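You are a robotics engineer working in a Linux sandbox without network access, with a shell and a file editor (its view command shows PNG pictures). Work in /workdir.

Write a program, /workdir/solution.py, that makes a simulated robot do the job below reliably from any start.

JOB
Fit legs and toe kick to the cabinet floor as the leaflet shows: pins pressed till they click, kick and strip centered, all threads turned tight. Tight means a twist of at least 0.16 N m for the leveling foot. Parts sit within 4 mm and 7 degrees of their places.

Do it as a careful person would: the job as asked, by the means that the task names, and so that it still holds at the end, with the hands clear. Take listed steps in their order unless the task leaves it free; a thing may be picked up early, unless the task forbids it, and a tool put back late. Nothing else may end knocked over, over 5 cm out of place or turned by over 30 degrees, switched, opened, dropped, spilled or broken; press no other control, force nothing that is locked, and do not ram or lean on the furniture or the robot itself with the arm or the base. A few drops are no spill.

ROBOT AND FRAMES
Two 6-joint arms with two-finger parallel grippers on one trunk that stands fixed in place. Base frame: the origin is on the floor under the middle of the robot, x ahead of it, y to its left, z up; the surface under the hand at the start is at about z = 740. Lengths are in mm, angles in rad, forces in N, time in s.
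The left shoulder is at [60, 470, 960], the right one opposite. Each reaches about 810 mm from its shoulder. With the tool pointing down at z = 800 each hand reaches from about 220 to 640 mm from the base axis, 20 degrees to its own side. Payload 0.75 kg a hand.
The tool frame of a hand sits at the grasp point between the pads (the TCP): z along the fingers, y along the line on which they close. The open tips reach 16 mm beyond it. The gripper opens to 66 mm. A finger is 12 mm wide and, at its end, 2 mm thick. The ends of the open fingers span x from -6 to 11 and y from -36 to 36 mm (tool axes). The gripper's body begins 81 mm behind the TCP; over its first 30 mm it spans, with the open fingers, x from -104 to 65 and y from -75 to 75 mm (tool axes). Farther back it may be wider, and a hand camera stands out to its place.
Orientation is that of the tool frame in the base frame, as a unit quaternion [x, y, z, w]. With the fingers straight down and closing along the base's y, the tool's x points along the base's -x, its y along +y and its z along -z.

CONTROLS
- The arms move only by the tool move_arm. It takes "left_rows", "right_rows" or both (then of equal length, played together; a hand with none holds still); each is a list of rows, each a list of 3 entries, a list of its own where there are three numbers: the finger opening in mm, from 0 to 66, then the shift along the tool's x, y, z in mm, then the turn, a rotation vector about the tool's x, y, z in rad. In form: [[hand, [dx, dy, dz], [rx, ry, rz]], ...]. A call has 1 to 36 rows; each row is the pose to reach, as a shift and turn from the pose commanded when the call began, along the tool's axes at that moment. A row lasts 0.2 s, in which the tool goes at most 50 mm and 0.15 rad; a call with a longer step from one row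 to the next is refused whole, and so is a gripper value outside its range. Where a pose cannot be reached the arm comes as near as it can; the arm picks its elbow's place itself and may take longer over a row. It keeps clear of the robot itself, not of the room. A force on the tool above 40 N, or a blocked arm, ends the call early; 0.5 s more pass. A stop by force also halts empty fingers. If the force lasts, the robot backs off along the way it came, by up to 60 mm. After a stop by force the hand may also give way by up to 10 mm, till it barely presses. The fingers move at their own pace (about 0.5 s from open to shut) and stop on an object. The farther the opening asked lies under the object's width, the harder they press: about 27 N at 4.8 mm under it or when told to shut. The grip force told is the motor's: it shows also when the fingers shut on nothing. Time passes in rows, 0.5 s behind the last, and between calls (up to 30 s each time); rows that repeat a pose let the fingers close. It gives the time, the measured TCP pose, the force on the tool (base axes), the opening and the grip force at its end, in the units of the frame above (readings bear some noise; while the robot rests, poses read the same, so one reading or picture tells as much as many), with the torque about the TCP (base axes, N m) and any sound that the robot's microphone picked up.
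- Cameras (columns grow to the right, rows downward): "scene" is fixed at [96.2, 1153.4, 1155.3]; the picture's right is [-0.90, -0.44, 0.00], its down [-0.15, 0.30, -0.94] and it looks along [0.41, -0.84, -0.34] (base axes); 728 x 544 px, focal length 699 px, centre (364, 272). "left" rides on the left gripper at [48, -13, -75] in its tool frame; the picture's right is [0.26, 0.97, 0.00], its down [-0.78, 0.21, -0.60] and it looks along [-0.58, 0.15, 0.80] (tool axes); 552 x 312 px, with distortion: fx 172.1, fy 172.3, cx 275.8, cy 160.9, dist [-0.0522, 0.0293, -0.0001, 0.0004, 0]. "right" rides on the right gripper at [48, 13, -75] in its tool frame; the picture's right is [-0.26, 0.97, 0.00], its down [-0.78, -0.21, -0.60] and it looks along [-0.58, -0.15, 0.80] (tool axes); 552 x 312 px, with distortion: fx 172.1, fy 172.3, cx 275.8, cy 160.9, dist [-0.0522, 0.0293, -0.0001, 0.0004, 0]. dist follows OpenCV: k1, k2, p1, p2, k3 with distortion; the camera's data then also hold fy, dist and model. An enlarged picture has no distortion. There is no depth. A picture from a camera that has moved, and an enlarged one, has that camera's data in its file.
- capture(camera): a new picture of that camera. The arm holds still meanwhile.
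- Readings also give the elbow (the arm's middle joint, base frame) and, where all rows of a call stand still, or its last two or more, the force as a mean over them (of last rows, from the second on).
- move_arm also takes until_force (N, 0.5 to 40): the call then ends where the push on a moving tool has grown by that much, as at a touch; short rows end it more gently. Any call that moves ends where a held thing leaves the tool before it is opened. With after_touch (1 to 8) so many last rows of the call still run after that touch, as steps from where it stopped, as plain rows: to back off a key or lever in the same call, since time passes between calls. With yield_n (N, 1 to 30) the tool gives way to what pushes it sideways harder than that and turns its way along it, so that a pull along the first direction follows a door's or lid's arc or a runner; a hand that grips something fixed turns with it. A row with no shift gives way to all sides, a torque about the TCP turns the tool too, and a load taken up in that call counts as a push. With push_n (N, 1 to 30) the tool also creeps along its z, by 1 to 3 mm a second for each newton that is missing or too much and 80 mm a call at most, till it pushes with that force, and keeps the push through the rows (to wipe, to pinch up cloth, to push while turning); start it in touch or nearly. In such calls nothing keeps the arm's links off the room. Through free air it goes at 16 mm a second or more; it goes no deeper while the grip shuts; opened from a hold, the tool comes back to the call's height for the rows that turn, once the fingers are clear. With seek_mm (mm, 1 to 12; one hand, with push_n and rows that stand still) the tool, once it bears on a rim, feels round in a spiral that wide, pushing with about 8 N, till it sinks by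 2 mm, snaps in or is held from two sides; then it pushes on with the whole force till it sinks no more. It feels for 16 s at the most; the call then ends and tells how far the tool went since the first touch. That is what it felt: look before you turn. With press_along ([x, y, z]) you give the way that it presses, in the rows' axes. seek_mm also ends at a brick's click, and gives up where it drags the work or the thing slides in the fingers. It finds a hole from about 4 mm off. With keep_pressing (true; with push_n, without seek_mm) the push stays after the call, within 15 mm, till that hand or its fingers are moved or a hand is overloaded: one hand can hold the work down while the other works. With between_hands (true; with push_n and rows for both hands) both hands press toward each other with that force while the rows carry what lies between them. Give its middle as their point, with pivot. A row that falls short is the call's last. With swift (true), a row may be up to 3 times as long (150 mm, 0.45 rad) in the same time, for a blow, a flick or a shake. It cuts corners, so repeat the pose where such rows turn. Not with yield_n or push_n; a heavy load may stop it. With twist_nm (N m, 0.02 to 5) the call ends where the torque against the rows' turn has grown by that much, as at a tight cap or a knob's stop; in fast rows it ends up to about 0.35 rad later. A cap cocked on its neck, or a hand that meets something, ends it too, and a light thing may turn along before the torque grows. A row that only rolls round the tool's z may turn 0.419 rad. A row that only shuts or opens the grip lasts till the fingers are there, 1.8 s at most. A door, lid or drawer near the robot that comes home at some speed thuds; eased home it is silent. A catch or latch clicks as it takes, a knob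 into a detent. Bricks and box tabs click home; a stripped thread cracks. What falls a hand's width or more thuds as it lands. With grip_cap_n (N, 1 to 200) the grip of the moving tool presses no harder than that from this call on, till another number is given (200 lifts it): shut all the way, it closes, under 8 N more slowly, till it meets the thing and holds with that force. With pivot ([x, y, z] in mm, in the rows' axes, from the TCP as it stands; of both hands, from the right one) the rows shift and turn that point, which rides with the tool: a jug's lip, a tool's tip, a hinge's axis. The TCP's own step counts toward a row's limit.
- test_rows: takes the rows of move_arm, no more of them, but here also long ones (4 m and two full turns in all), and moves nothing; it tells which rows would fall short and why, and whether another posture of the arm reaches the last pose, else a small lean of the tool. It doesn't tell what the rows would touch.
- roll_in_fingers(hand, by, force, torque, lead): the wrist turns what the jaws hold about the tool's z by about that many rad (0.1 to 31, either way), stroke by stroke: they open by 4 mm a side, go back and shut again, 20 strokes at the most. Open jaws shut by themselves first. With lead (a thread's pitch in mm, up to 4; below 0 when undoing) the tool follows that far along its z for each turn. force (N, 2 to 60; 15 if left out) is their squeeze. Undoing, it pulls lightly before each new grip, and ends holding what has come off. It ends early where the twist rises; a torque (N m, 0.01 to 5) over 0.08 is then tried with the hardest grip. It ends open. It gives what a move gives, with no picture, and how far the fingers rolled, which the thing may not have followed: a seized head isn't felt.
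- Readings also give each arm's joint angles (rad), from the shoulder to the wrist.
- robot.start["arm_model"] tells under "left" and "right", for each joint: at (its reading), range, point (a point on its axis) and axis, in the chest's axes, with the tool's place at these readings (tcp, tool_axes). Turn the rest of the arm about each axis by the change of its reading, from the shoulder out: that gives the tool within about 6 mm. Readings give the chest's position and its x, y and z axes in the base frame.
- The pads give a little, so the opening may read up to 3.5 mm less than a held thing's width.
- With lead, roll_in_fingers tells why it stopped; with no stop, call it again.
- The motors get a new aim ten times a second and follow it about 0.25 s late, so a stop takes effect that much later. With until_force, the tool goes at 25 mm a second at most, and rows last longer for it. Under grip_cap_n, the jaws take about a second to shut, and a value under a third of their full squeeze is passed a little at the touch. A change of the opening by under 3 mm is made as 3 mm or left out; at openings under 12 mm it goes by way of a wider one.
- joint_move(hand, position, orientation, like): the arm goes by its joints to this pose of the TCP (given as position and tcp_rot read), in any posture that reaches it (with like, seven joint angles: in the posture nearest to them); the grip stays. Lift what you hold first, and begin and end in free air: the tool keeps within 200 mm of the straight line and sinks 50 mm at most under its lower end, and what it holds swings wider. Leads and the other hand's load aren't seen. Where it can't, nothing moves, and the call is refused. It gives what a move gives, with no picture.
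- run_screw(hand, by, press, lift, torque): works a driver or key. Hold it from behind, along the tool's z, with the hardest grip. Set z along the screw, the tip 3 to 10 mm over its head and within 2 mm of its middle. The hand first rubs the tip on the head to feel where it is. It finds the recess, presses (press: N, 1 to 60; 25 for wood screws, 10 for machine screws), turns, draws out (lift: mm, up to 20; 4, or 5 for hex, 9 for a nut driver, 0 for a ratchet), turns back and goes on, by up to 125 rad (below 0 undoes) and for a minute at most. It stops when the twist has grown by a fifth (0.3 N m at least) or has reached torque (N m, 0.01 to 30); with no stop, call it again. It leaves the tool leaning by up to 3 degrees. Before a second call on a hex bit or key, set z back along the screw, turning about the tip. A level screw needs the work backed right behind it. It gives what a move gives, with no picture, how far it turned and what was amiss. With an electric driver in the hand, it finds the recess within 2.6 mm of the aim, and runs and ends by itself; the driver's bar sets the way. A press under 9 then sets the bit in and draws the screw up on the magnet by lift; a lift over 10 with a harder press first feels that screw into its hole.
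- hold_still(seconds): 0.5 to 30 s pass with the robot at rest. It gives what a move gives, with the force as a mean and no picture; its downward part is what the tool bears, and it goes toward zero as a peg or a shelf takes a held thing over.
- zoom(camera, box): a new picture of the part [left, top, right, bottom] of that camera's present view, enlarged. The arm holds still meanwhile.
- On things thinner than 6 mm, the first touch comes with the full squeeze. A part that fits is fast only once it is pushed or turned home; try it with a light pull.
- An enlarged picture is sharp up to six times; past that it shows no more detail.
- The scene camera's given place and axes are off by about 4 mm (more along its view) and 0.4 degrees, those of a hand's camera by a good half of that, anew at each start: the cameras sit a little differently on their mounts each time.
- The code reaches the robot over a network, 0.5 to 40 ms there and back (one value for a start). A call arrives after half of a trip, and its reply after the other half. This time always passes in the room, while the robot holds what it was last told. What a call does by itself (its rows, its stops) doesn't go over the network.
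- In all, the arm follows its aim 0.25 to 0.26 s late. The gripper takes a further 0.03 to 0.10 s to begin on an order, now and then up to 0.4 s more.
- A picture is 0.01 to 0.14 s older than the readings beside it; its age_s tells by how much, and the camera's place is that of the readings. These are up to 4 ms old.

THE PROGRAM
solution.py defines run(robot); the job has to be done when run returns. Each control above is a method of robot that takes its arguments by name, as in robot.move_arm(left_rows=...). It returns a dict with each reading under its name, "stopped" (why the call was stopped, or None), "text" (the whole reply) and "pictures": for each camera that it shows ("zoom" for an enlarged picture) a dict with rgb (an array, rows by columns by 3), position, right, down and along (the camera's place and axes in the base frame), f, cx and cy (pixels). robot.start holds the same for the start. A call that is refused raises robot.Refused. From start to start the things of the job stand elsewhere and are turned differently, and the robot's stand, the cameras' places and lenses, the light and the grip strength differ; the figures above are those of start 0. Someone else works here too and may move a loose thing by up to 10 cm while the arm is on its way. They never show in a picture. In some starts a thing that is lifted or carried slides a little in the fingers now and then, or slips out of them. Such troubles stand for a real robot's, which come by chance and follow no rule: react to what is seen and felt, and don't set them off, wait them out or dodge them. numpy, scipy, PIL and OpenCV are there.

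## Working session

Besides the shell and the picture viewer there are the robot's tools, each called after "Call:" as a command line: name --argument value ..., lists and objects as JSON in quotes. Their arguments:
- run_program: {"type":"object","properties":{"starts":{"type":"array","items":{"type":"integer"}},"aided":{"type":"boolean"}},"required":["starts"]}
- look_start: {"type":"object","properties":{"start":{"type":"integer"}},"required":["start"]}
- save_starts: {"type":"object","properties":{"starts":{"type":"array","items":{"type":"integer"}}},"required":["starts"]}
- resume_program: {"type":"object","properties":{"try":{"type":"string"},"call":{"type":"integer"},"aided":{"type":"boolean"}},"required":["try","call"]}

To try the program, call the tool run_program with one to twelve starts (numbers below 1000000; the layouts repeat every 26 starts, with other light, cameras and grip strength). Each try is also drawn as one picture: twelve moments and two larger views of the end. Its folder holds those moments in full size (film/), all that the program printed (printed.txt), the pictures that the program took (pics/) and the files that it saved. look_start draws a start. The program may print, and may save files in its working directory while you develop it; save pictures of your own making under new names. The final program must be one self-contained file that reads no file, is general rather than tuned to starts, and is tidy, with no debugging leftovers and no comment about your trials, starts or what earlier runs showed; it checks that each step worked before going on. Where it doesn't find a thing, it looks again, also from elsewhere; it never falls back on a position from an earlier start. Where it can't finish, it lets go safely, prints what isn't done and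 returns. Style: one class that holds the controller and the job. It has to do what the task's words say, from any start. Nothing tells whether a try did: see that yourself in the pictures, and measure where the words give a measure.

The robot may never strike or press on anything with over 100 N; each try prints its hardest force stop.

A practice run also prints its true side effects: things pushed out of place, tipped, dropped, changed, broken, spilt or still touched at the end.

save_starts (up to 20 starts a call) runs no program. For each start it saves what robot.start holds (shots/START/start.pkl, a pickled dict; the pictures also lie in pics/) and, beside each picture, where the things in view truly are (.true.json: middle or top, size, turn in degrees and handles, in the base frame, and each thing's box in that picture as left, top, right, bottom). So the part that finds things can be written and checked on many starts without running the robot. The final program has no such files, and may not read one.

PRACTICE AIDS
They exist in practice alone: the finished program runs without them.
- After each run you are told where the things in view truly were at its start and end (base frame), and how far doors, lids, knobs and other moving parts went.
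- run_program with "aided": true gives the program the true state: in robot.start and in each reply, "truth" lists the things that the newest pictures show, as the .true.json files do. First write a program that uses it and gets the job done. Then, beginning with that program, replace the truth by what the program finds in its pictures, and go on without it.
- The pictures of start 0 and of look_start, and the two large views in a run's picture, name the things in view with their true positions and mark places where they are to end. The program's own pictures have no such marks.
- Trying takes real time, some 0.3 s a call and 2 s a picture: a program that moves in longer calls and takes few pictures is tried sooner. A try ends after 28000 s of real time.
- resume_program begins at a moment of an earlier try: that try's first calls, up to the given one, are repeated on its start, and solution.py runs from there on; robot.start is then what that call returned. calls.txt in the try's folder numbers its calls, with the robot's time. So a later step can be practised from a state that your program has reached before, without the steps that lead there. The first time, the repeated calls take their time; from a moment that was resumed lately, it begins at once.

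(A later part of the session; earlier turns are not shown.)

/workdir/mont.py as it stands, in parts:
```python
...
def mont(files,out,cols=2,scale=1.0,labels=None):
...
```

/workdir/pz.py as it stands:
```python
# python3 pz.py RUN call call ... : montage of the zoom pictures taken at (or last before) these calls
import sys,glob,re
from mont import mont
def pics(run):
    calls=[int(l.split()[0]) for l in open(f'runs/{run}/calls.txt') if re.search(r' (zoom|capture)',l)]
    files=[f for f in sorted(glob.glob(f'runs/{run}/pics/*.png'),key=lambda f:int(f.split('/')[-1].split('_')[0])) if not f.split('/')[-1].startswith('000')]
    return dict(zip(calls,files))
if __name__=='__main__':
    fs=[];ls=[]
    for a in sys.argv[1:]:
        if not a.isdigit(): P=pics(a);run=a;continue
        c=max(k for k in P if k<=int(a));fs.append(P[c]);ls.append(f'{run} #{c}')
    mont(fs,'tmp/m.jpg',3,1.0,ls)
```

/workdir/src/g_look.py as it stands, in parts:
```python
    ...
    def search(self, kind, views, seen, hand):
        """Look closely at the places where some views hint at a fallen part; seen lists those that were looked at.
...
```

View /workdir/tmp/m.jpg

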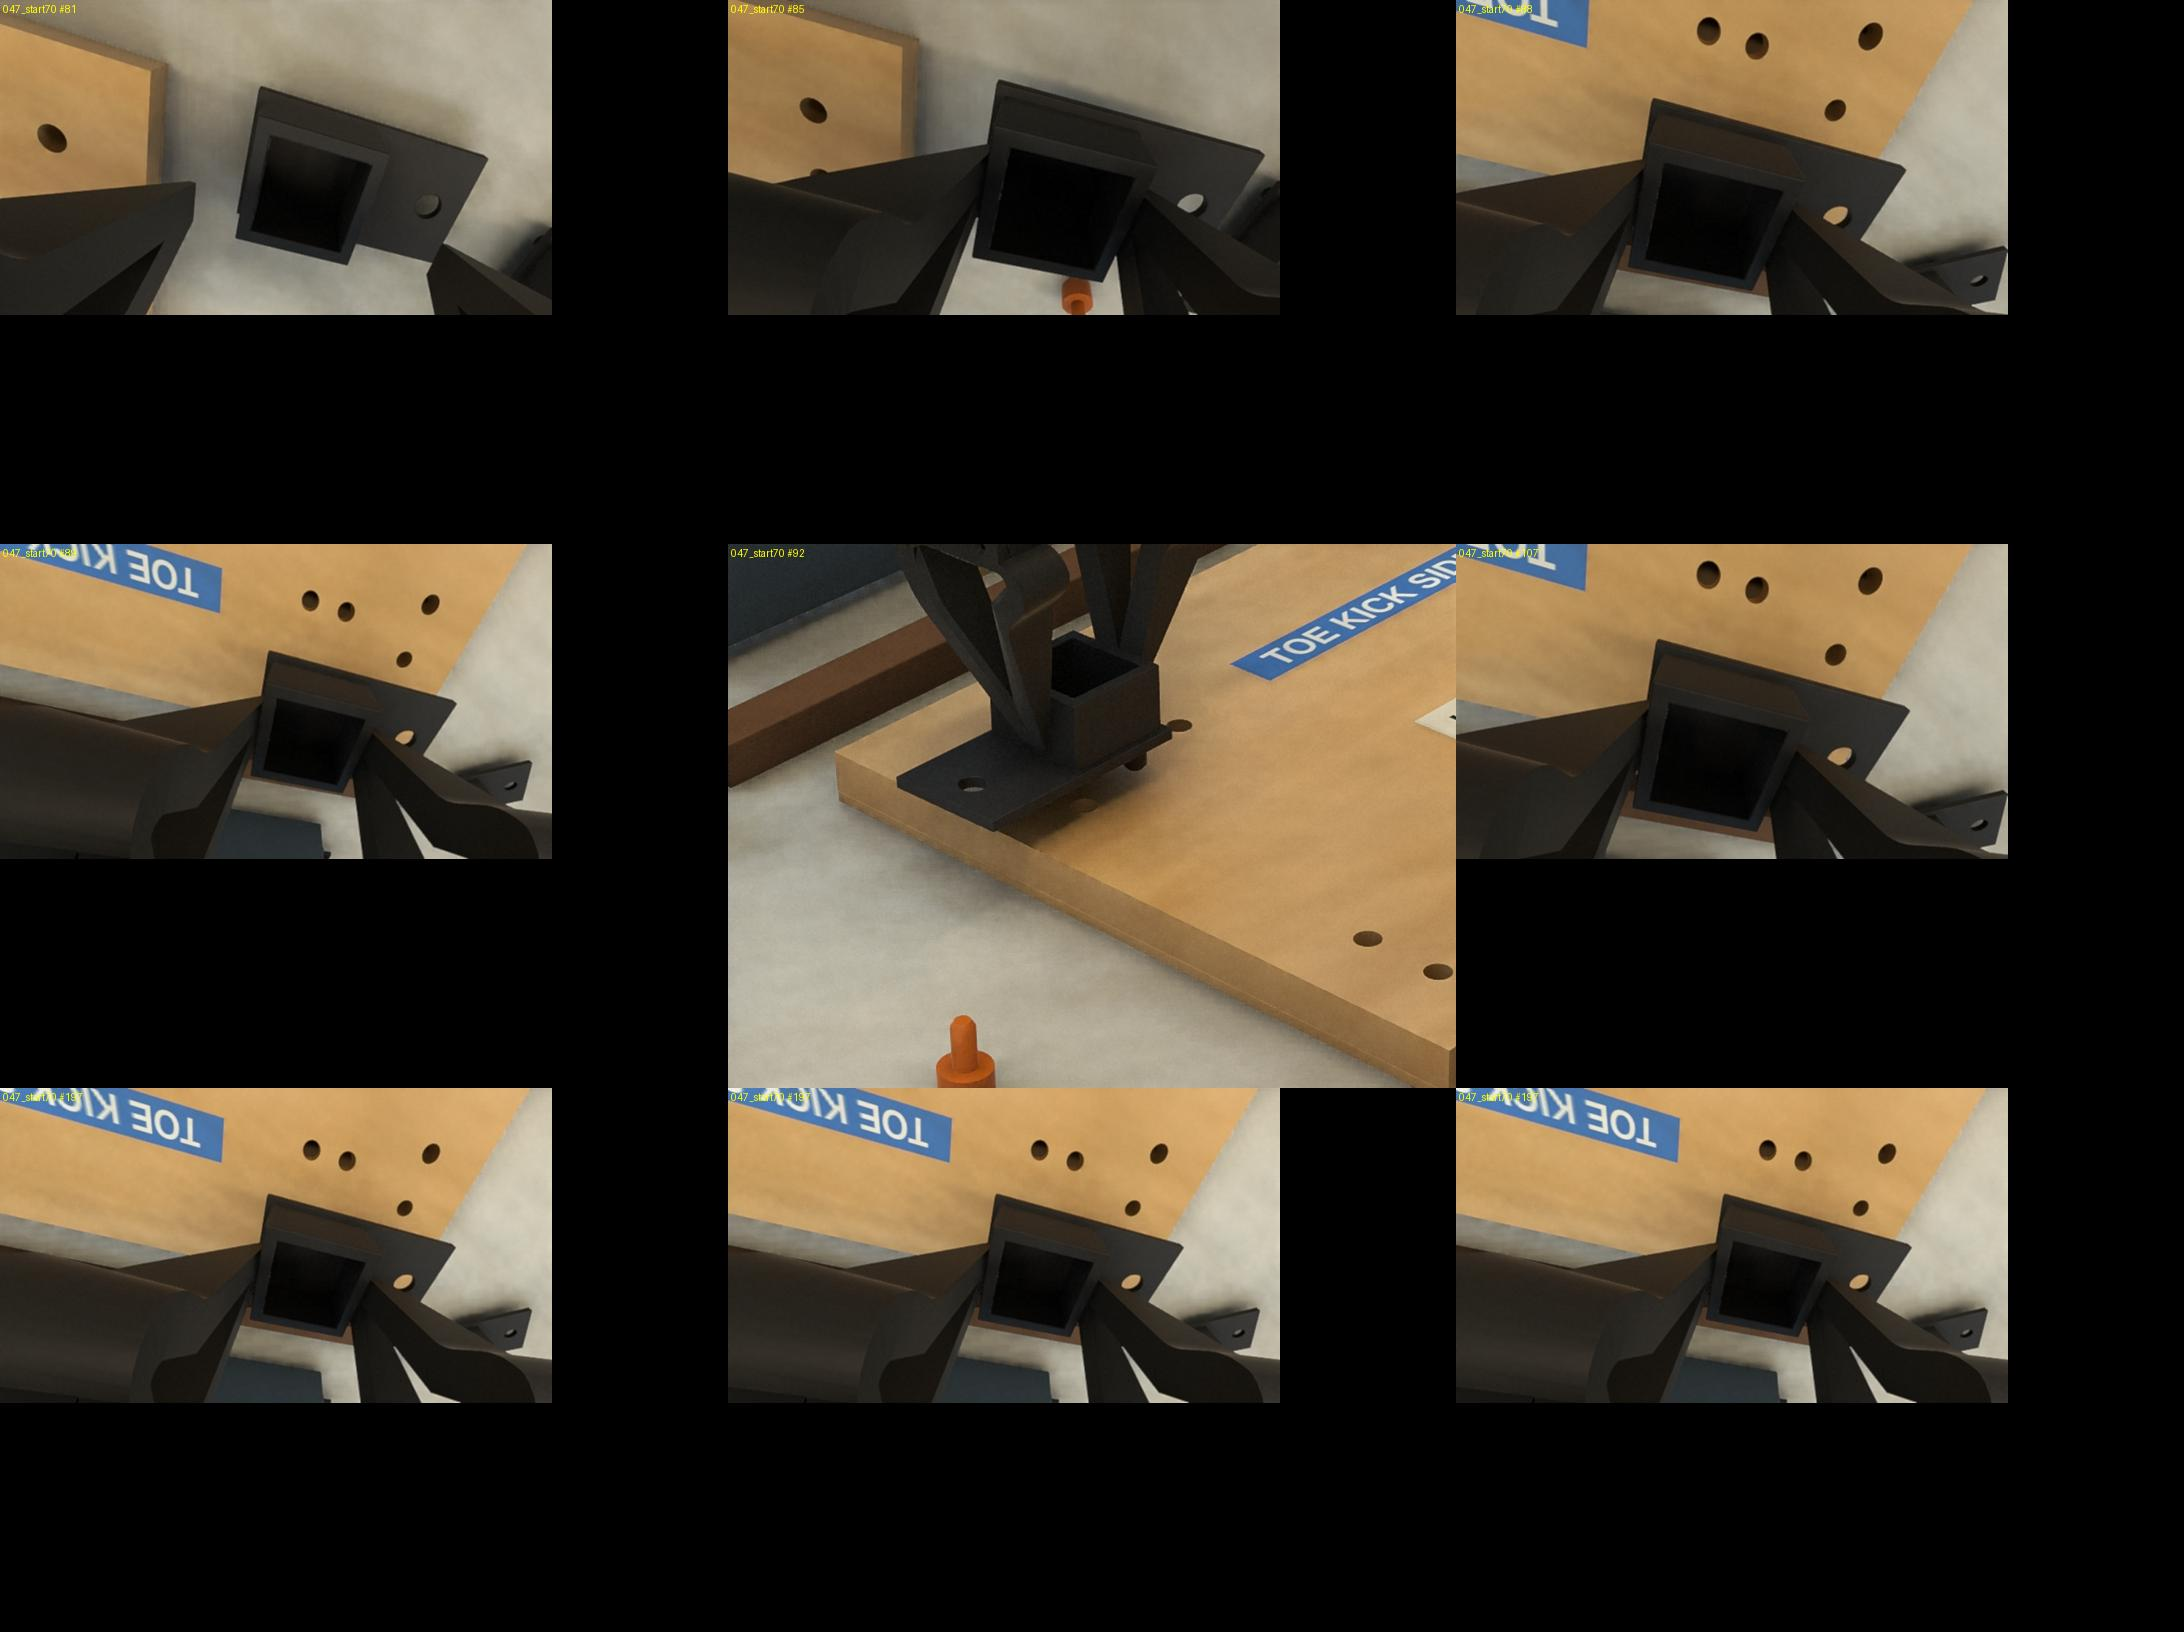

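View /workdir/runs/047_start49/film.png

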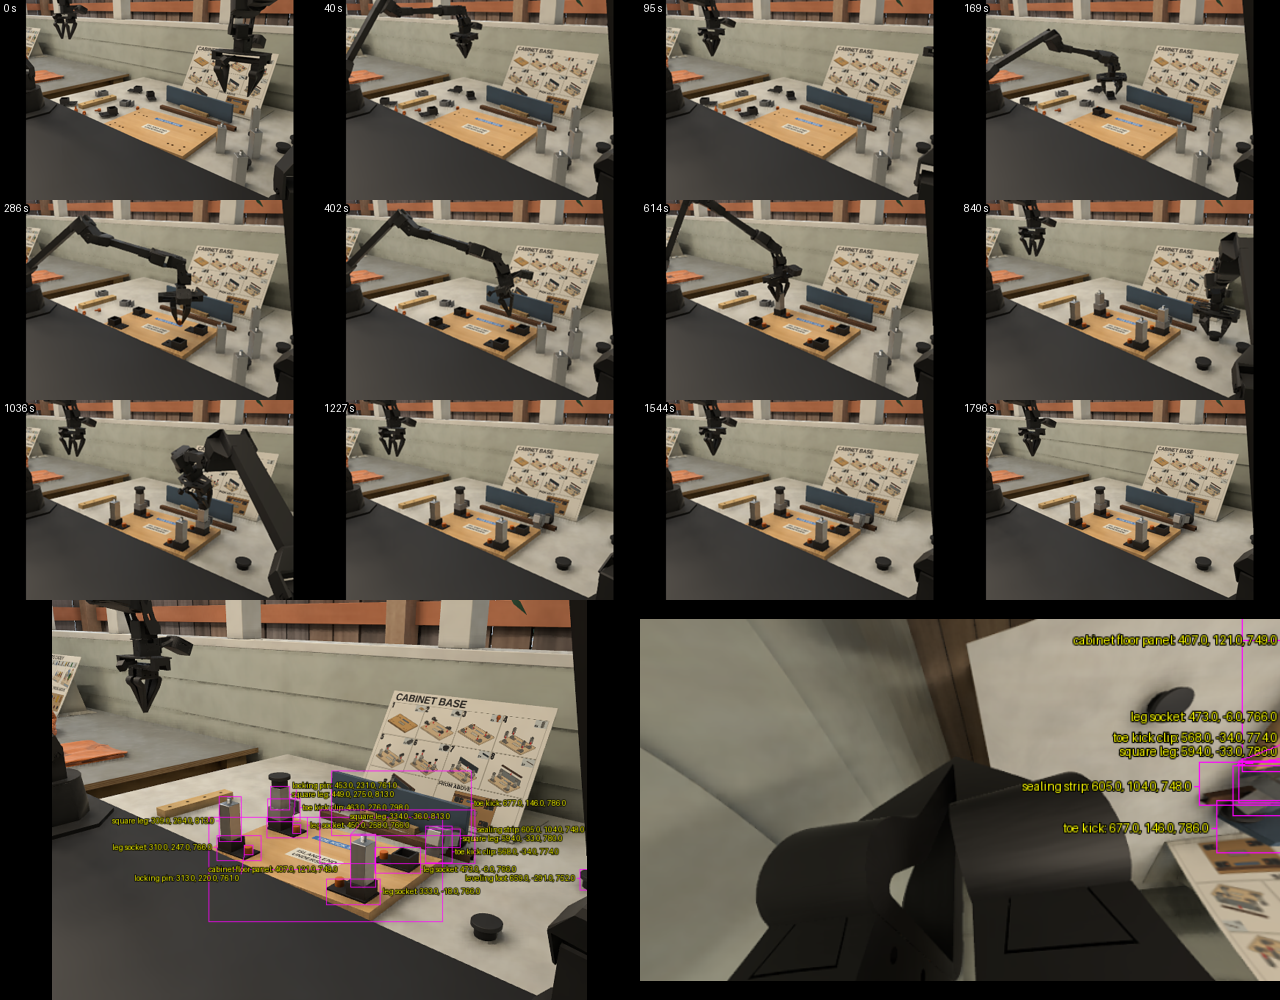

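View /workdir/runs/047_start39/film.png

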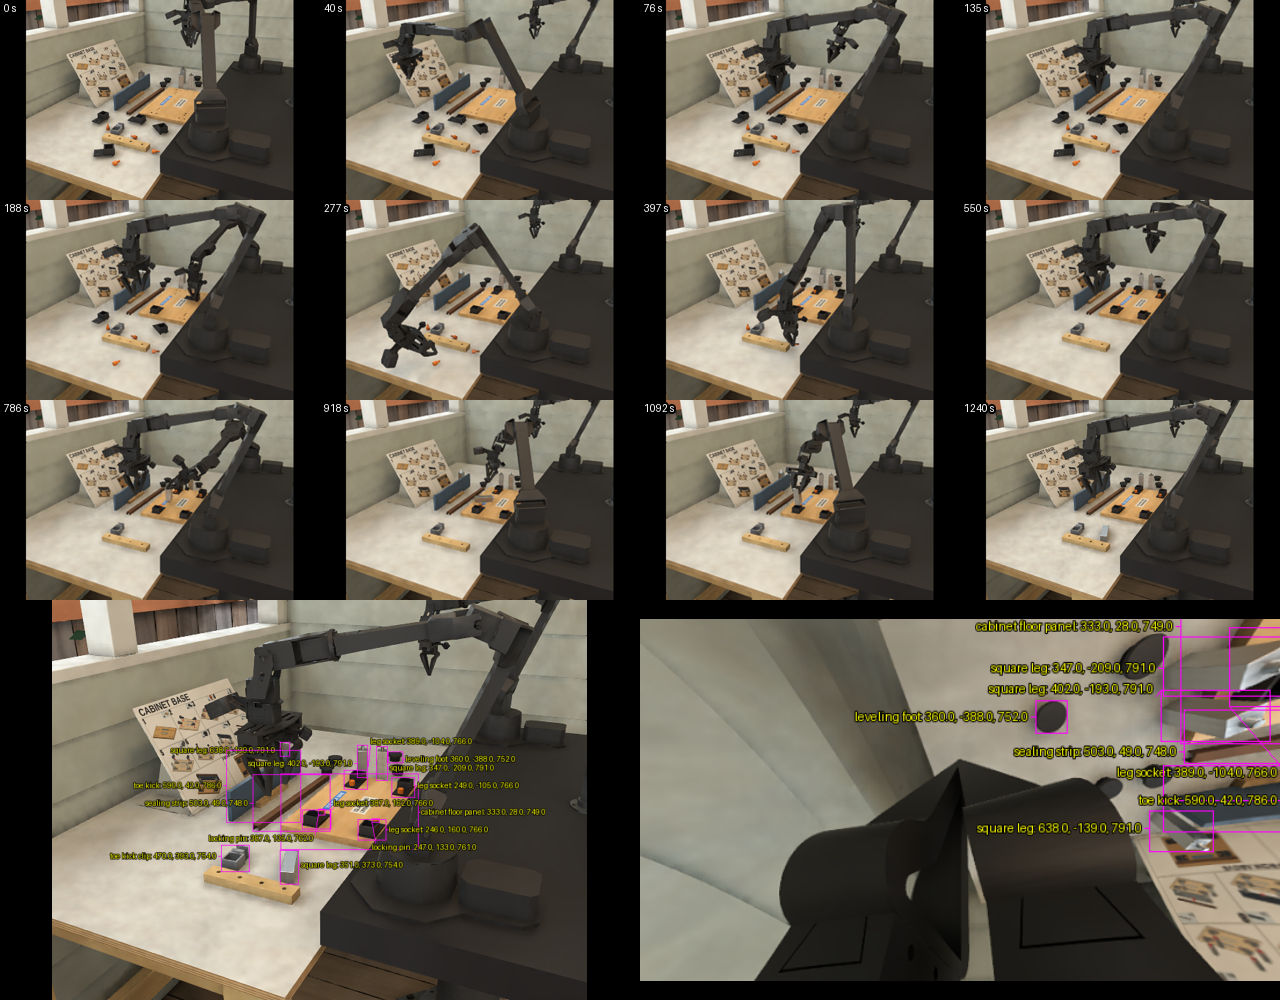

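```bash
cd /workdir; cat mont.py; for s in 49 39; do grep zoom runs/047_start$s/calls.txt | awk '{printf "%s(%d) ", $1,$2}' | cut -c1-2600; echo; done; cat runs/047_start49/pics/085_zoom.json | head -40 | tr -d '\n '
```

```text
import sys
from PIL import Image, ImageDraw
def mont(files,out,cols=2,scale=1.0,labels=None):
    ims=[Image.open(f).convert('RGB') if isinstance(f,str) else Image.fromarray(f) for f in files]
    ims=[i.resize((int(i.width*scale),int(i.height*scale)),Image.LANCZOS) for i in ims]
    w=max(i.width for i in ims);h=max(i.height for i in ims)
    rows=(len(ims)+cols-1)//cols
    M=Image.new('RGB',(w*cols,h*rows))
    for k,i in enumerate(ims):
        M.paste(i,((k%cols)*w,(k//cols)*h))
        ImageDraw.Draw(M).text(((k%cols)*w+3,(k//cols)*h+3),labels[k] if labels else (files[k][-28:] if isinstance(files[k],str) else str(k)),fill=(255,255,0))
    M.save(out)
if __name__=='__main__':
    mont(sys.argv[4:],sys.argv[1],int(sys.argv[2]),float(sys.argv[3]))
5(6) 6(6) 9(9) 11(11) 13(14) 15(19) 17(23) 19(28) 21(32) 23(34) 25(36) 27(38) 29(40) 31(42) 33(44) 35(46) 37(48) 39(50) 41(52) 43(54) 46(57) 47(57) 50(61) 52(65) 54(71) 56(76) 58(82) 60(87) 62(89) 64(90) 66(92) 68(94) 70(96) 72(98) 74(101) 76(103) 78(134) 81(140) 85(145) 88(153) 91(155) 98(163) 101(167) 107(175) 111(185) 114(188) 121(197) 124(204) 128(208) 131(214) 135(218) 142(225) 145(230) 150(235) 153(244) 156(247) 163(254) 166(272) 170(275) 180(295) 184(299) 187(307) 191(311) 204(341) 208(344) 218(364) 222(367) 226(380) 229(383) 241(405) 249(425) 253(429) 263(448) 267(452) 270(460) 274(464) 284(481) 286(484) 288(485) 291(494) 295(498) 305(524) 310(530) 313(538) 317(542) 328(559) 336(575) 340(579) 350(597) 354(602) 357(606) 360(609) 368(618) 372(626) 376(630) 379(635) 383(639) 391(649) 394(654) 399(659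) 409(678) 413(682) 416(687) 419(689) 427(697) 429(699) 430(699) 434(707) 438(711) 441(716) 445(720) 453(729) 457(737) 461(742) 464(747) 468(751) 476(761) 478(763) 479(764) 482(768) 486(772) 497(798) 503(807) 506(812) 509(815) 520(830) 525(836) 529(841) 539(863) 543(868) 546(872) 550(876) 565(895) 601(951) 614(969) 618(973) 621(978) 624(980) 636(996) 675(1068) 678(1072) 680(1074) 682(1075) 684(1078) 686(1099) 688(1101) 690(1111) 692(1113) 694(1122) 696(1123) 698(1125) 700(1128) 702(1153) 704(1155) 706(1165) 708(1167) 710(1169) 712(1171) 714(1173) 716(1175) 718(1177) 720(1179) 722(1181) 724(1184) 726(1185) 728(1216) 730(1218) 732(1227) 734(1229) 737(1240) 739(1241) 741(1243) 743(1245) 745(1247) 747(1249) 749(1251) 751(1253) 753(1255) 755(1257) 757(1259) 759(1261) 761(1265) 763(1266) 766(1302) 768(1304) 770(1312) 772(1314) 774(1323) 776(1324) 778(1327) 780(1340) 782(1343) 784(1351) 786(1352) 788(1355) 790(1357) 792(1387) 794(1389) 796(1397) 798(1400) 800(1408) 802(1410) 804(1412) 806(1414) 808(1415) 810(1418) 812(1420) 814(1422) 816(1424) 818(1427) 820(1428) 822(1462) 824(1464) 826(1473) 828(1475) 831(1488) 833(1489) 835(1491) 837(1493) 839(1494) 841(1496) 843(1499) 845(1501) 847(1503) 849(1505) 851(1507) 853(1509) 855(1512) 857(1514) 860(1546) 862(1548) 864(1555) 866(1558) 868(1566) 870(1567) 872(1570) 874(1584) 876(1586) 878(1594) 880(1596) 882(1598) 884(1600) 886(1633) 888(1635) 890(1643) 892(1645) 894(1647) 896(1649) 898(1651) 900(1653) 902(1655) 904(1657) 906(1659) 908(1662) 910(1663) 912(1690) 914(1693) 916(1701) 918(1704) 921(1714) 923(1715) 925(1717) 927(1719) 929(1721) 931(1723) 933(1725) 935(1727) 937(1729) 939(1731) 941(1733) 943(1735) 945(1739) 947(1740) 950(1774) 952(1776) 954(1785) 956(1787) 

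5(6) 6(6) 9(10) 11(12) 13(15) 15(20) 17(23) 19(29) 21(33) 23(34) 25(36) 27(38) 29(40) 31(42) 33(44) 35(46) 37(48) 39(50) 41(51) 43(53) 46(56) 47(56) 50(60) 52(65) 54(71) 56(76) 58(83) 60(88) 62(90) 64(91) 66(93) 68(95) 70(97) 72(99) 74(101) 76(103) 78(135) 81(139) 85(142) 88(151) 91(153) 98(160) 101(164) 105(168) 115(186) 119(190) 122(197) 126(201) 133(209) 137(217) 142(223) 146(234) 150(238) 157(244) 160(248) 164(252) 167(260) 170(263) 177(270) 180(278) 184(282) 188(291) 191(294) 202(322) 206(326) 216(344) 221(349) 225(360) 229(365) 243(392) 248(397) 258(417) 263(422) 267(434) 270(436) 282(458) 288(468) 292(472) 302(495) 306(499) 310(511) 314(515) 325(534) 329(537) 333(542) 335(543) 337(550) 339(572) 341(574) 343(584) 345(587) 348(598) 350(601) 352(602) 354(612) 356(639) 358(641) 361(653) 366(658) 370(668) 373(670) 392(698) 410(723) 414(727) 432(752) 458(798) 463(804) 466(807) 469(810) 486(830) 487(830) 507(855) 510(857) 529(880) 558(921) 560(923) 562(925) 564(932) 567(965) 569(967) 573(987) 578(992) 582(997) 584(999) 586(1006) 589(1040) 591(1042) 595(1063) 600(1069) 601(1069) 604(1077) 605(1077) 609(1082) 624(1100) 625(1100) 643(1123) 647(1127) 662(1146) 686(1176) 688(1179) 690(1180) 692(1188) 694(1217) 696(1219) 699(1236) 
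cat: runs/047_start49/pics/085_zoom.json: No such file or directory
```

```bash
cd /workdir; sed -n 614,680p runs/047_start49/calls.txt | tr '\n' ';'; ls runs/047_start49/film; python3 - <<'E'
from pz import *
P=pics('047_start49')
import glob
F=sorted(glob.glob('runs/047_start49/film/*'))
from PIL import Image
import numpy as np
ims=[P[c] for c in (476,479,621,624,636,675,678,680)]+[np.array(Image.open([f for f in F if '1036' in f][0] if any('1036' in f for f in F) else F[8]).convert('RGB'))]
ims=[np.array(Image.open(i).convert('RGB').resize((552,int(552*Image.open(i).height/Image.open(i).width)))) if isinstance(i,str) else np.array(Image.fromarray(i).resize((552,412))) for i in ims]
mont(ims,'tmp/m.jpg',3,1.0,['476','479','621','624','636','675','678','680','film'])
E
```

```text
614 969.6 s zoom;615 971.0 s move_arm;616 972.4 s move_arm;617 973.8 s move_arm;618 973.8 s zoom;619 976.9 s move_arm;620 978.4 s move_arm;621 978.5 s zoom;622 979.6 s move_arm;623 980.8 s move_arm;624 980.8 s zoom;625 983.2 s move_arm;626 984.1 s move_arm;627 985.5 s move_arm;628 987.2 s move_arm;629 988.2 s move_arm;630 989.3 s move_arm;631 990.3 s move_arm;632 991.6 s move_arm;633 992.8 s move_arm;634 994.8 s move_arm;635 996.2 s move_arm;636 996.2 s zoom;637 997.6 s move_arm;638 998.9 s move_arm;639 1000.3 s move_arm;640 1003.0 s move_arm;641 1004.8 s move_arm;642 1007.0 s move_arm;643 1008.5 s move_arm;644 1010.9 s move_arm;645 1012.7 s move_arm;646 1014.8 s move_arm;647 1016.4 s move_arm;648 1019.1 s move_arm;649 1020.9 s move_arm;650 1023.1 s move_arm;651 1024.6 s move_arm;652 1027.4 s move_arm;653 1029.2 s move_arm;654 1031.3 s move_arm;655 1032.9 s move_arm;656 1035.7 s move_arm;657 1037.5 s move_arm;658 1039.8 s move_arm;659 1041.3 s move_arm;660 1044.3 s move_arm;661 1046.1 s move_arm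;662 1048.2 s move_arm;663 1049.8 s move_arm;664 1052.5 s move_arm;665 1054.1 s move_arm;666 1056.3 s move_arm;667 1057.9 s move_arm;668 1060.6 s move_arm;669 1062.4 s move_arm;670 1064.2 s move_arm;671 1065.5 s move_arm;672 1066.3 s joint_move;673 1067.2 s move_arm;674 1068.6 s move_arm;675 1068.6 s zoom;676 1070.8 s move_arm;677 1071.9 s move_arm;678 1072.0 s zoom;679 1074.0 s move_arm;680 1074.1 s zoom;00_0s.png
01_40s.png
02_95s.png
03_169s.png
04_286s.png
05_402s.png
06_614s.png
07_840s.png
08_1036s.png
09_1227s.png
10_1544s.png
11_1796s.png
```

View /workdir/tmp/m.jpg

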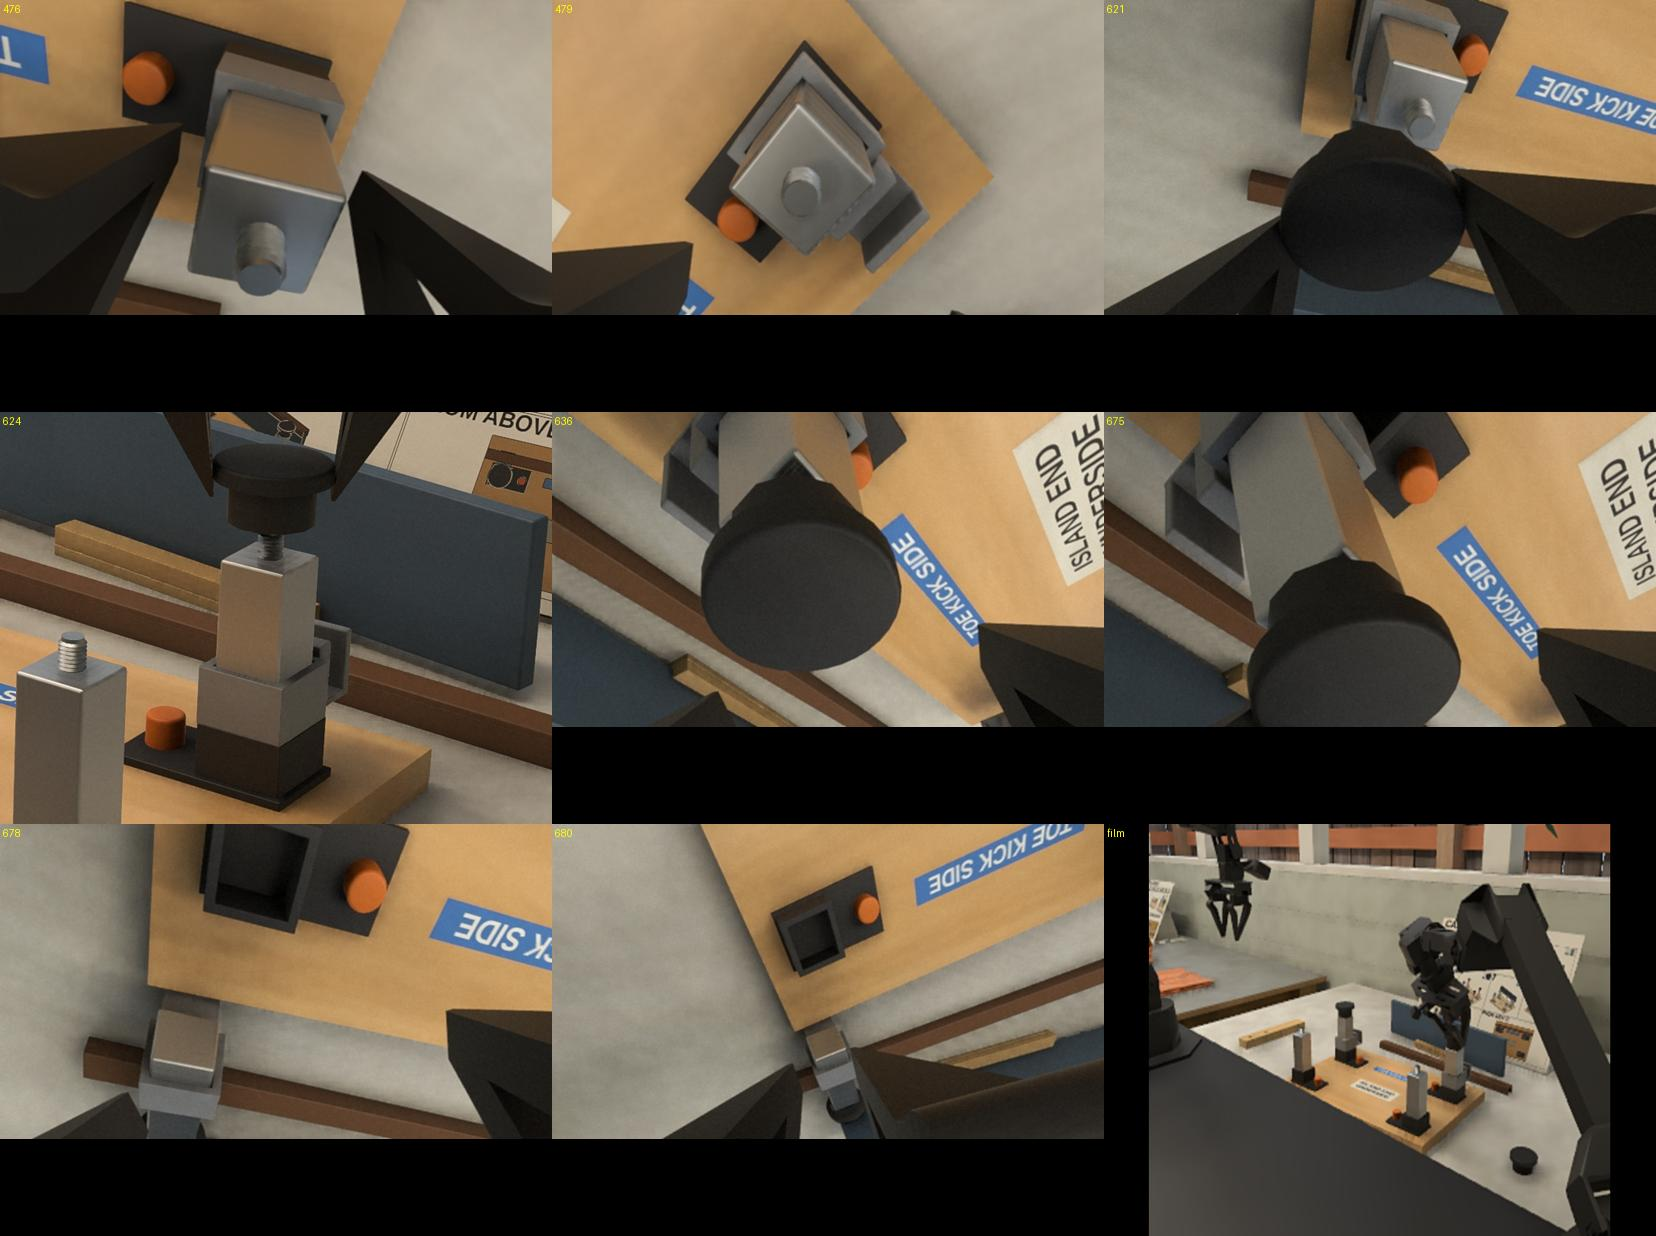

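```bash
cd /workdir; cat > pz.py <<'E'
# python3 pz.py RUN call call ... : montage of the zoom pictures taken at (or last before) these calls
import sys,glob,re
import numpy as np
from PIL import Image
from mont import mont
def pics(run):
    calls=[int(l.split()[0]) for l in open(f'runs/{run}/calls.txt') if re.search(r' (zoom|capture)',l)]
    files=[f for f in sorted(glob.glob(f'runs/{run}/pics/*.png'),key=lambda f:int(f.split('/')[-1].split('_')[0])) if not f.split('/')[-1].startswith('000')]
    return dict(zip(calls,files))
if __name__=='__main__':
    fs=[];ls=[]
    for a in sys.argv[1:]:
        if not a.isdigit(): P=pics(a);run=a;continue
        c=max(k for k in P if k<=int(a));im=Image.open(P[c]).convert('RGB');im.thumbnail((552,312));fs.append(np.array(im));ls.append(f'{run} #{c}')
    mont(fs,'tmp/m.jpg',3,1.0,ls)
E
python3 pz.py 047_start39 325 329 333 348 352 354 356 358 361 366 370 373 392 414 458
```

```text
(no output)
```

View /workdir/tmp/m.jpg

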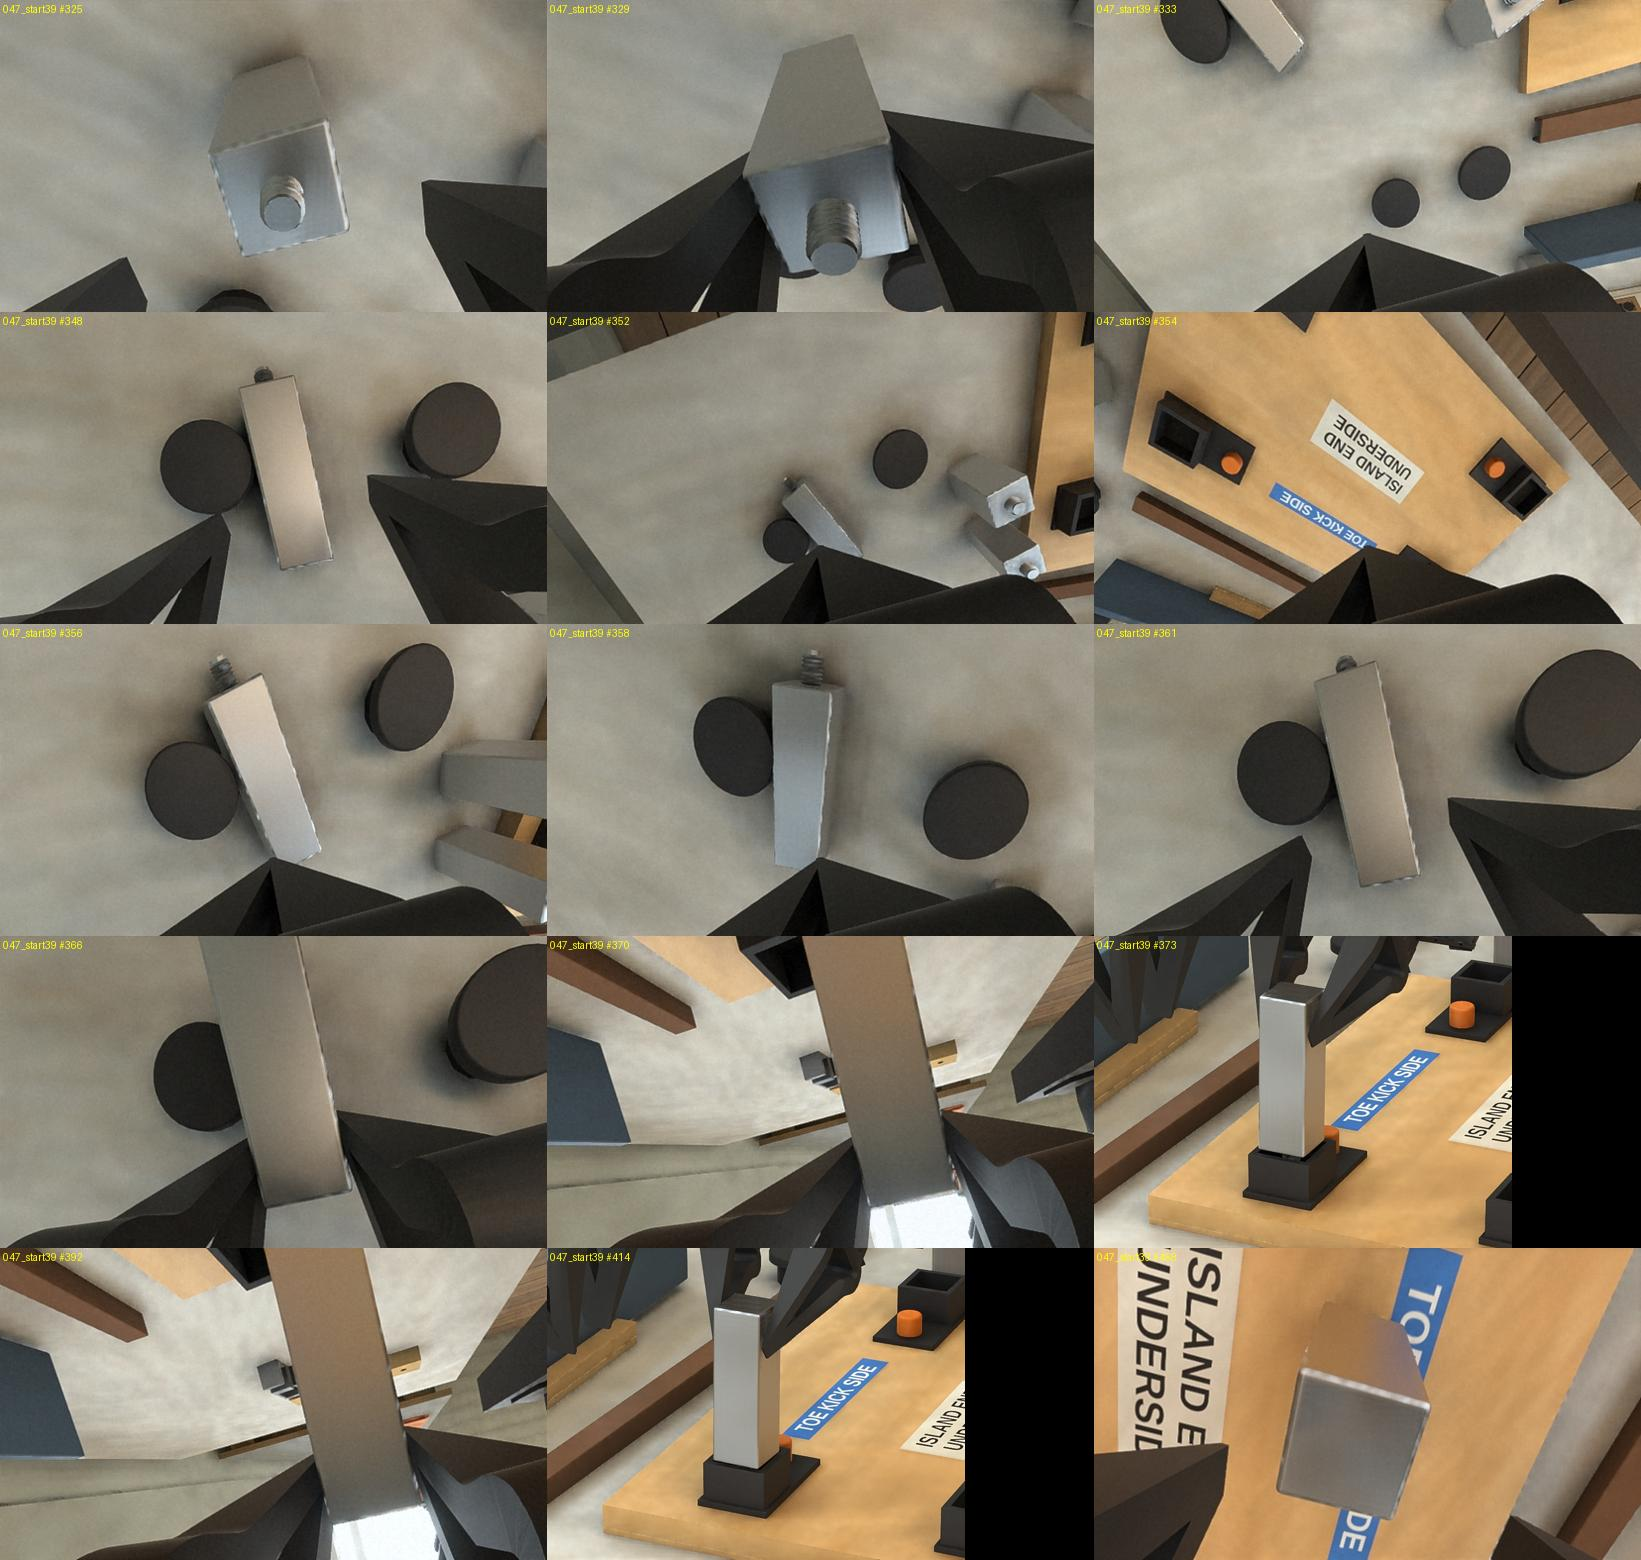

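```bash
cd /workdir; ls runs/047_start49/pics | head -12; cat runs/047_start49/pics/$(ls runs/047_start49/pics | grep zoom.json | head -1) | tr -d '\n '; echo; cat runs/047_start49/pics/000_left.json | tr -d '\n '; echo; ls shots | tr '\n' ' '; grep -l "given_mount" t*.py
```

```text
000_left.json
000_left.png
000_right.json
000_right.png
000_scene.json
000_scene.png
006_zoom.json
006_zoom.png
007_zoom.json
007_zoom.png
010_zoom.json
010_zoom.png
{"position":[336.3,394.9,1061.1],"right":[-0.2509,0.968,0.0035],"down":[0.7826,0.2007,0.5893],"along":[0.5697,0.1507,-0.8079],"f":323.4,"cx":275.8,"cy":310.5,"age_s":0.018}
{"position":[317.0,660.4,1142.5],"right":[-0.2571,0.9663,-0.0082],"down":[0.7899,0.2151,0.5742],"along":[0.5566,0.1412,-0.8187],"f":172.1,"cx":275.8,"cy":160.9,"fy":172.3,"dist":[-0.0522,0.0293,-0.0001,0.0004,0],"model":"radial","age_s":0.015}
0 1 10 11 12 13 14 15 16 17 18 19 2 20 21 22 3 4 5 6 7 8 9 t30.py
```

Call:
save_starts --starts '[34,37,38,39,48,49,50,66,69,70]'

```text
shots/34: start.pkl, pics/000_scene.true.json, pics/000_right.true.json, pics/000_left.true.json
shots/37: start.pkl, pics/000_scene.true.json, pics/000_right.true.json, pics/000_left.true.json
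shots/38: start.pkl, pics/000_scene.true.json, pics/000_right.true.json, pics/000_left.true.json
shots/39: start.pkl, pics/000_scene.true.json, pics/000_right.true.json, pics/000_left.true.json
shots/48: start.pkl, pics/000_scene.true.json, pics/000_right.true.json, pics/000_left.true.json
shots/49: start.pkl, pics/000_scene.true.json, pics/000_right.true.json, pics/000_left.true.json
shots/50: start.pkl, pics/000_scene.true.json, pics/000_right.true.json, pics/000_left.true.json
shots/66: start.pkl, pics/000_scene.true.json, pics/000_right.true.json, pics/000_left.true.json
shots/69: start.pkl, pics/000_scene.true.json, pics/000_right.true.json, pics/000_left.true.json
shots/70: start.pkl, pics/000_scene.true.json, pics/000_right.true.json, pics/000_left.true.json
```

```bash
cd /workdir; ls; wc -l src/*; cat build.sh
```

```text
__pycache__
build.sh
calib1.py
calib2.py
chk.py
dbg.py
devlib.py
dims.py
dv.py
ed.py
exp.py
explib.py
fing.py
fing2.py
fr2.py
fr3.py
fr4.py
fr5.py
fr6.py
fric.py
lint.py
mkstate.py
mont.py
mv.py
off.py
pic.py
pics
pz.py
runs
shots
solution.py
src
start0
t1.py
t10.py
t11.py
t12.py
t13.py
t14.py
t15.py
t16.py
t17.py
t18.py
t19.py
t2.py
t20.py
t21.py
t22.py
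t23.py
t24.py
t25.py
t26.py
t27.py
t28.py
t29.py
t3.py
t30.py
t31.py
t32.py
t33.py
t34.py
t35.py
t4.py
t40.py
t41.py
t42.py
t5.py
t6.py
t7.py
t8.py
t9.py
tmp
   202 src/a_geom.py
   167 src/b_model.py
   188 src/c_vis.py
   345 src/d_find.py
   103 src/e_grasp.py
   221 src/f_arm.py
   274 src/g_look.py
   136 src/h_plan.py
   176 src/i_pick.py
   312 src/j_place.py
    93 src/k_screw.py
   147 src/l_job.py
     4 src/z_run.py
  2368 total
#!/bin/bash
# usage: build.sh [experiment file]   (no argument: the final program)
cd /workdir
if [ -n "$1" ]; then cat src/[a-y]_*.py dbg.py explib.py $1 > solution.py; else cat src/[a-z]_*.py > solution.py; fi
python3 -m py_compile solution.py && rm -rf __pycache__/solution*
```

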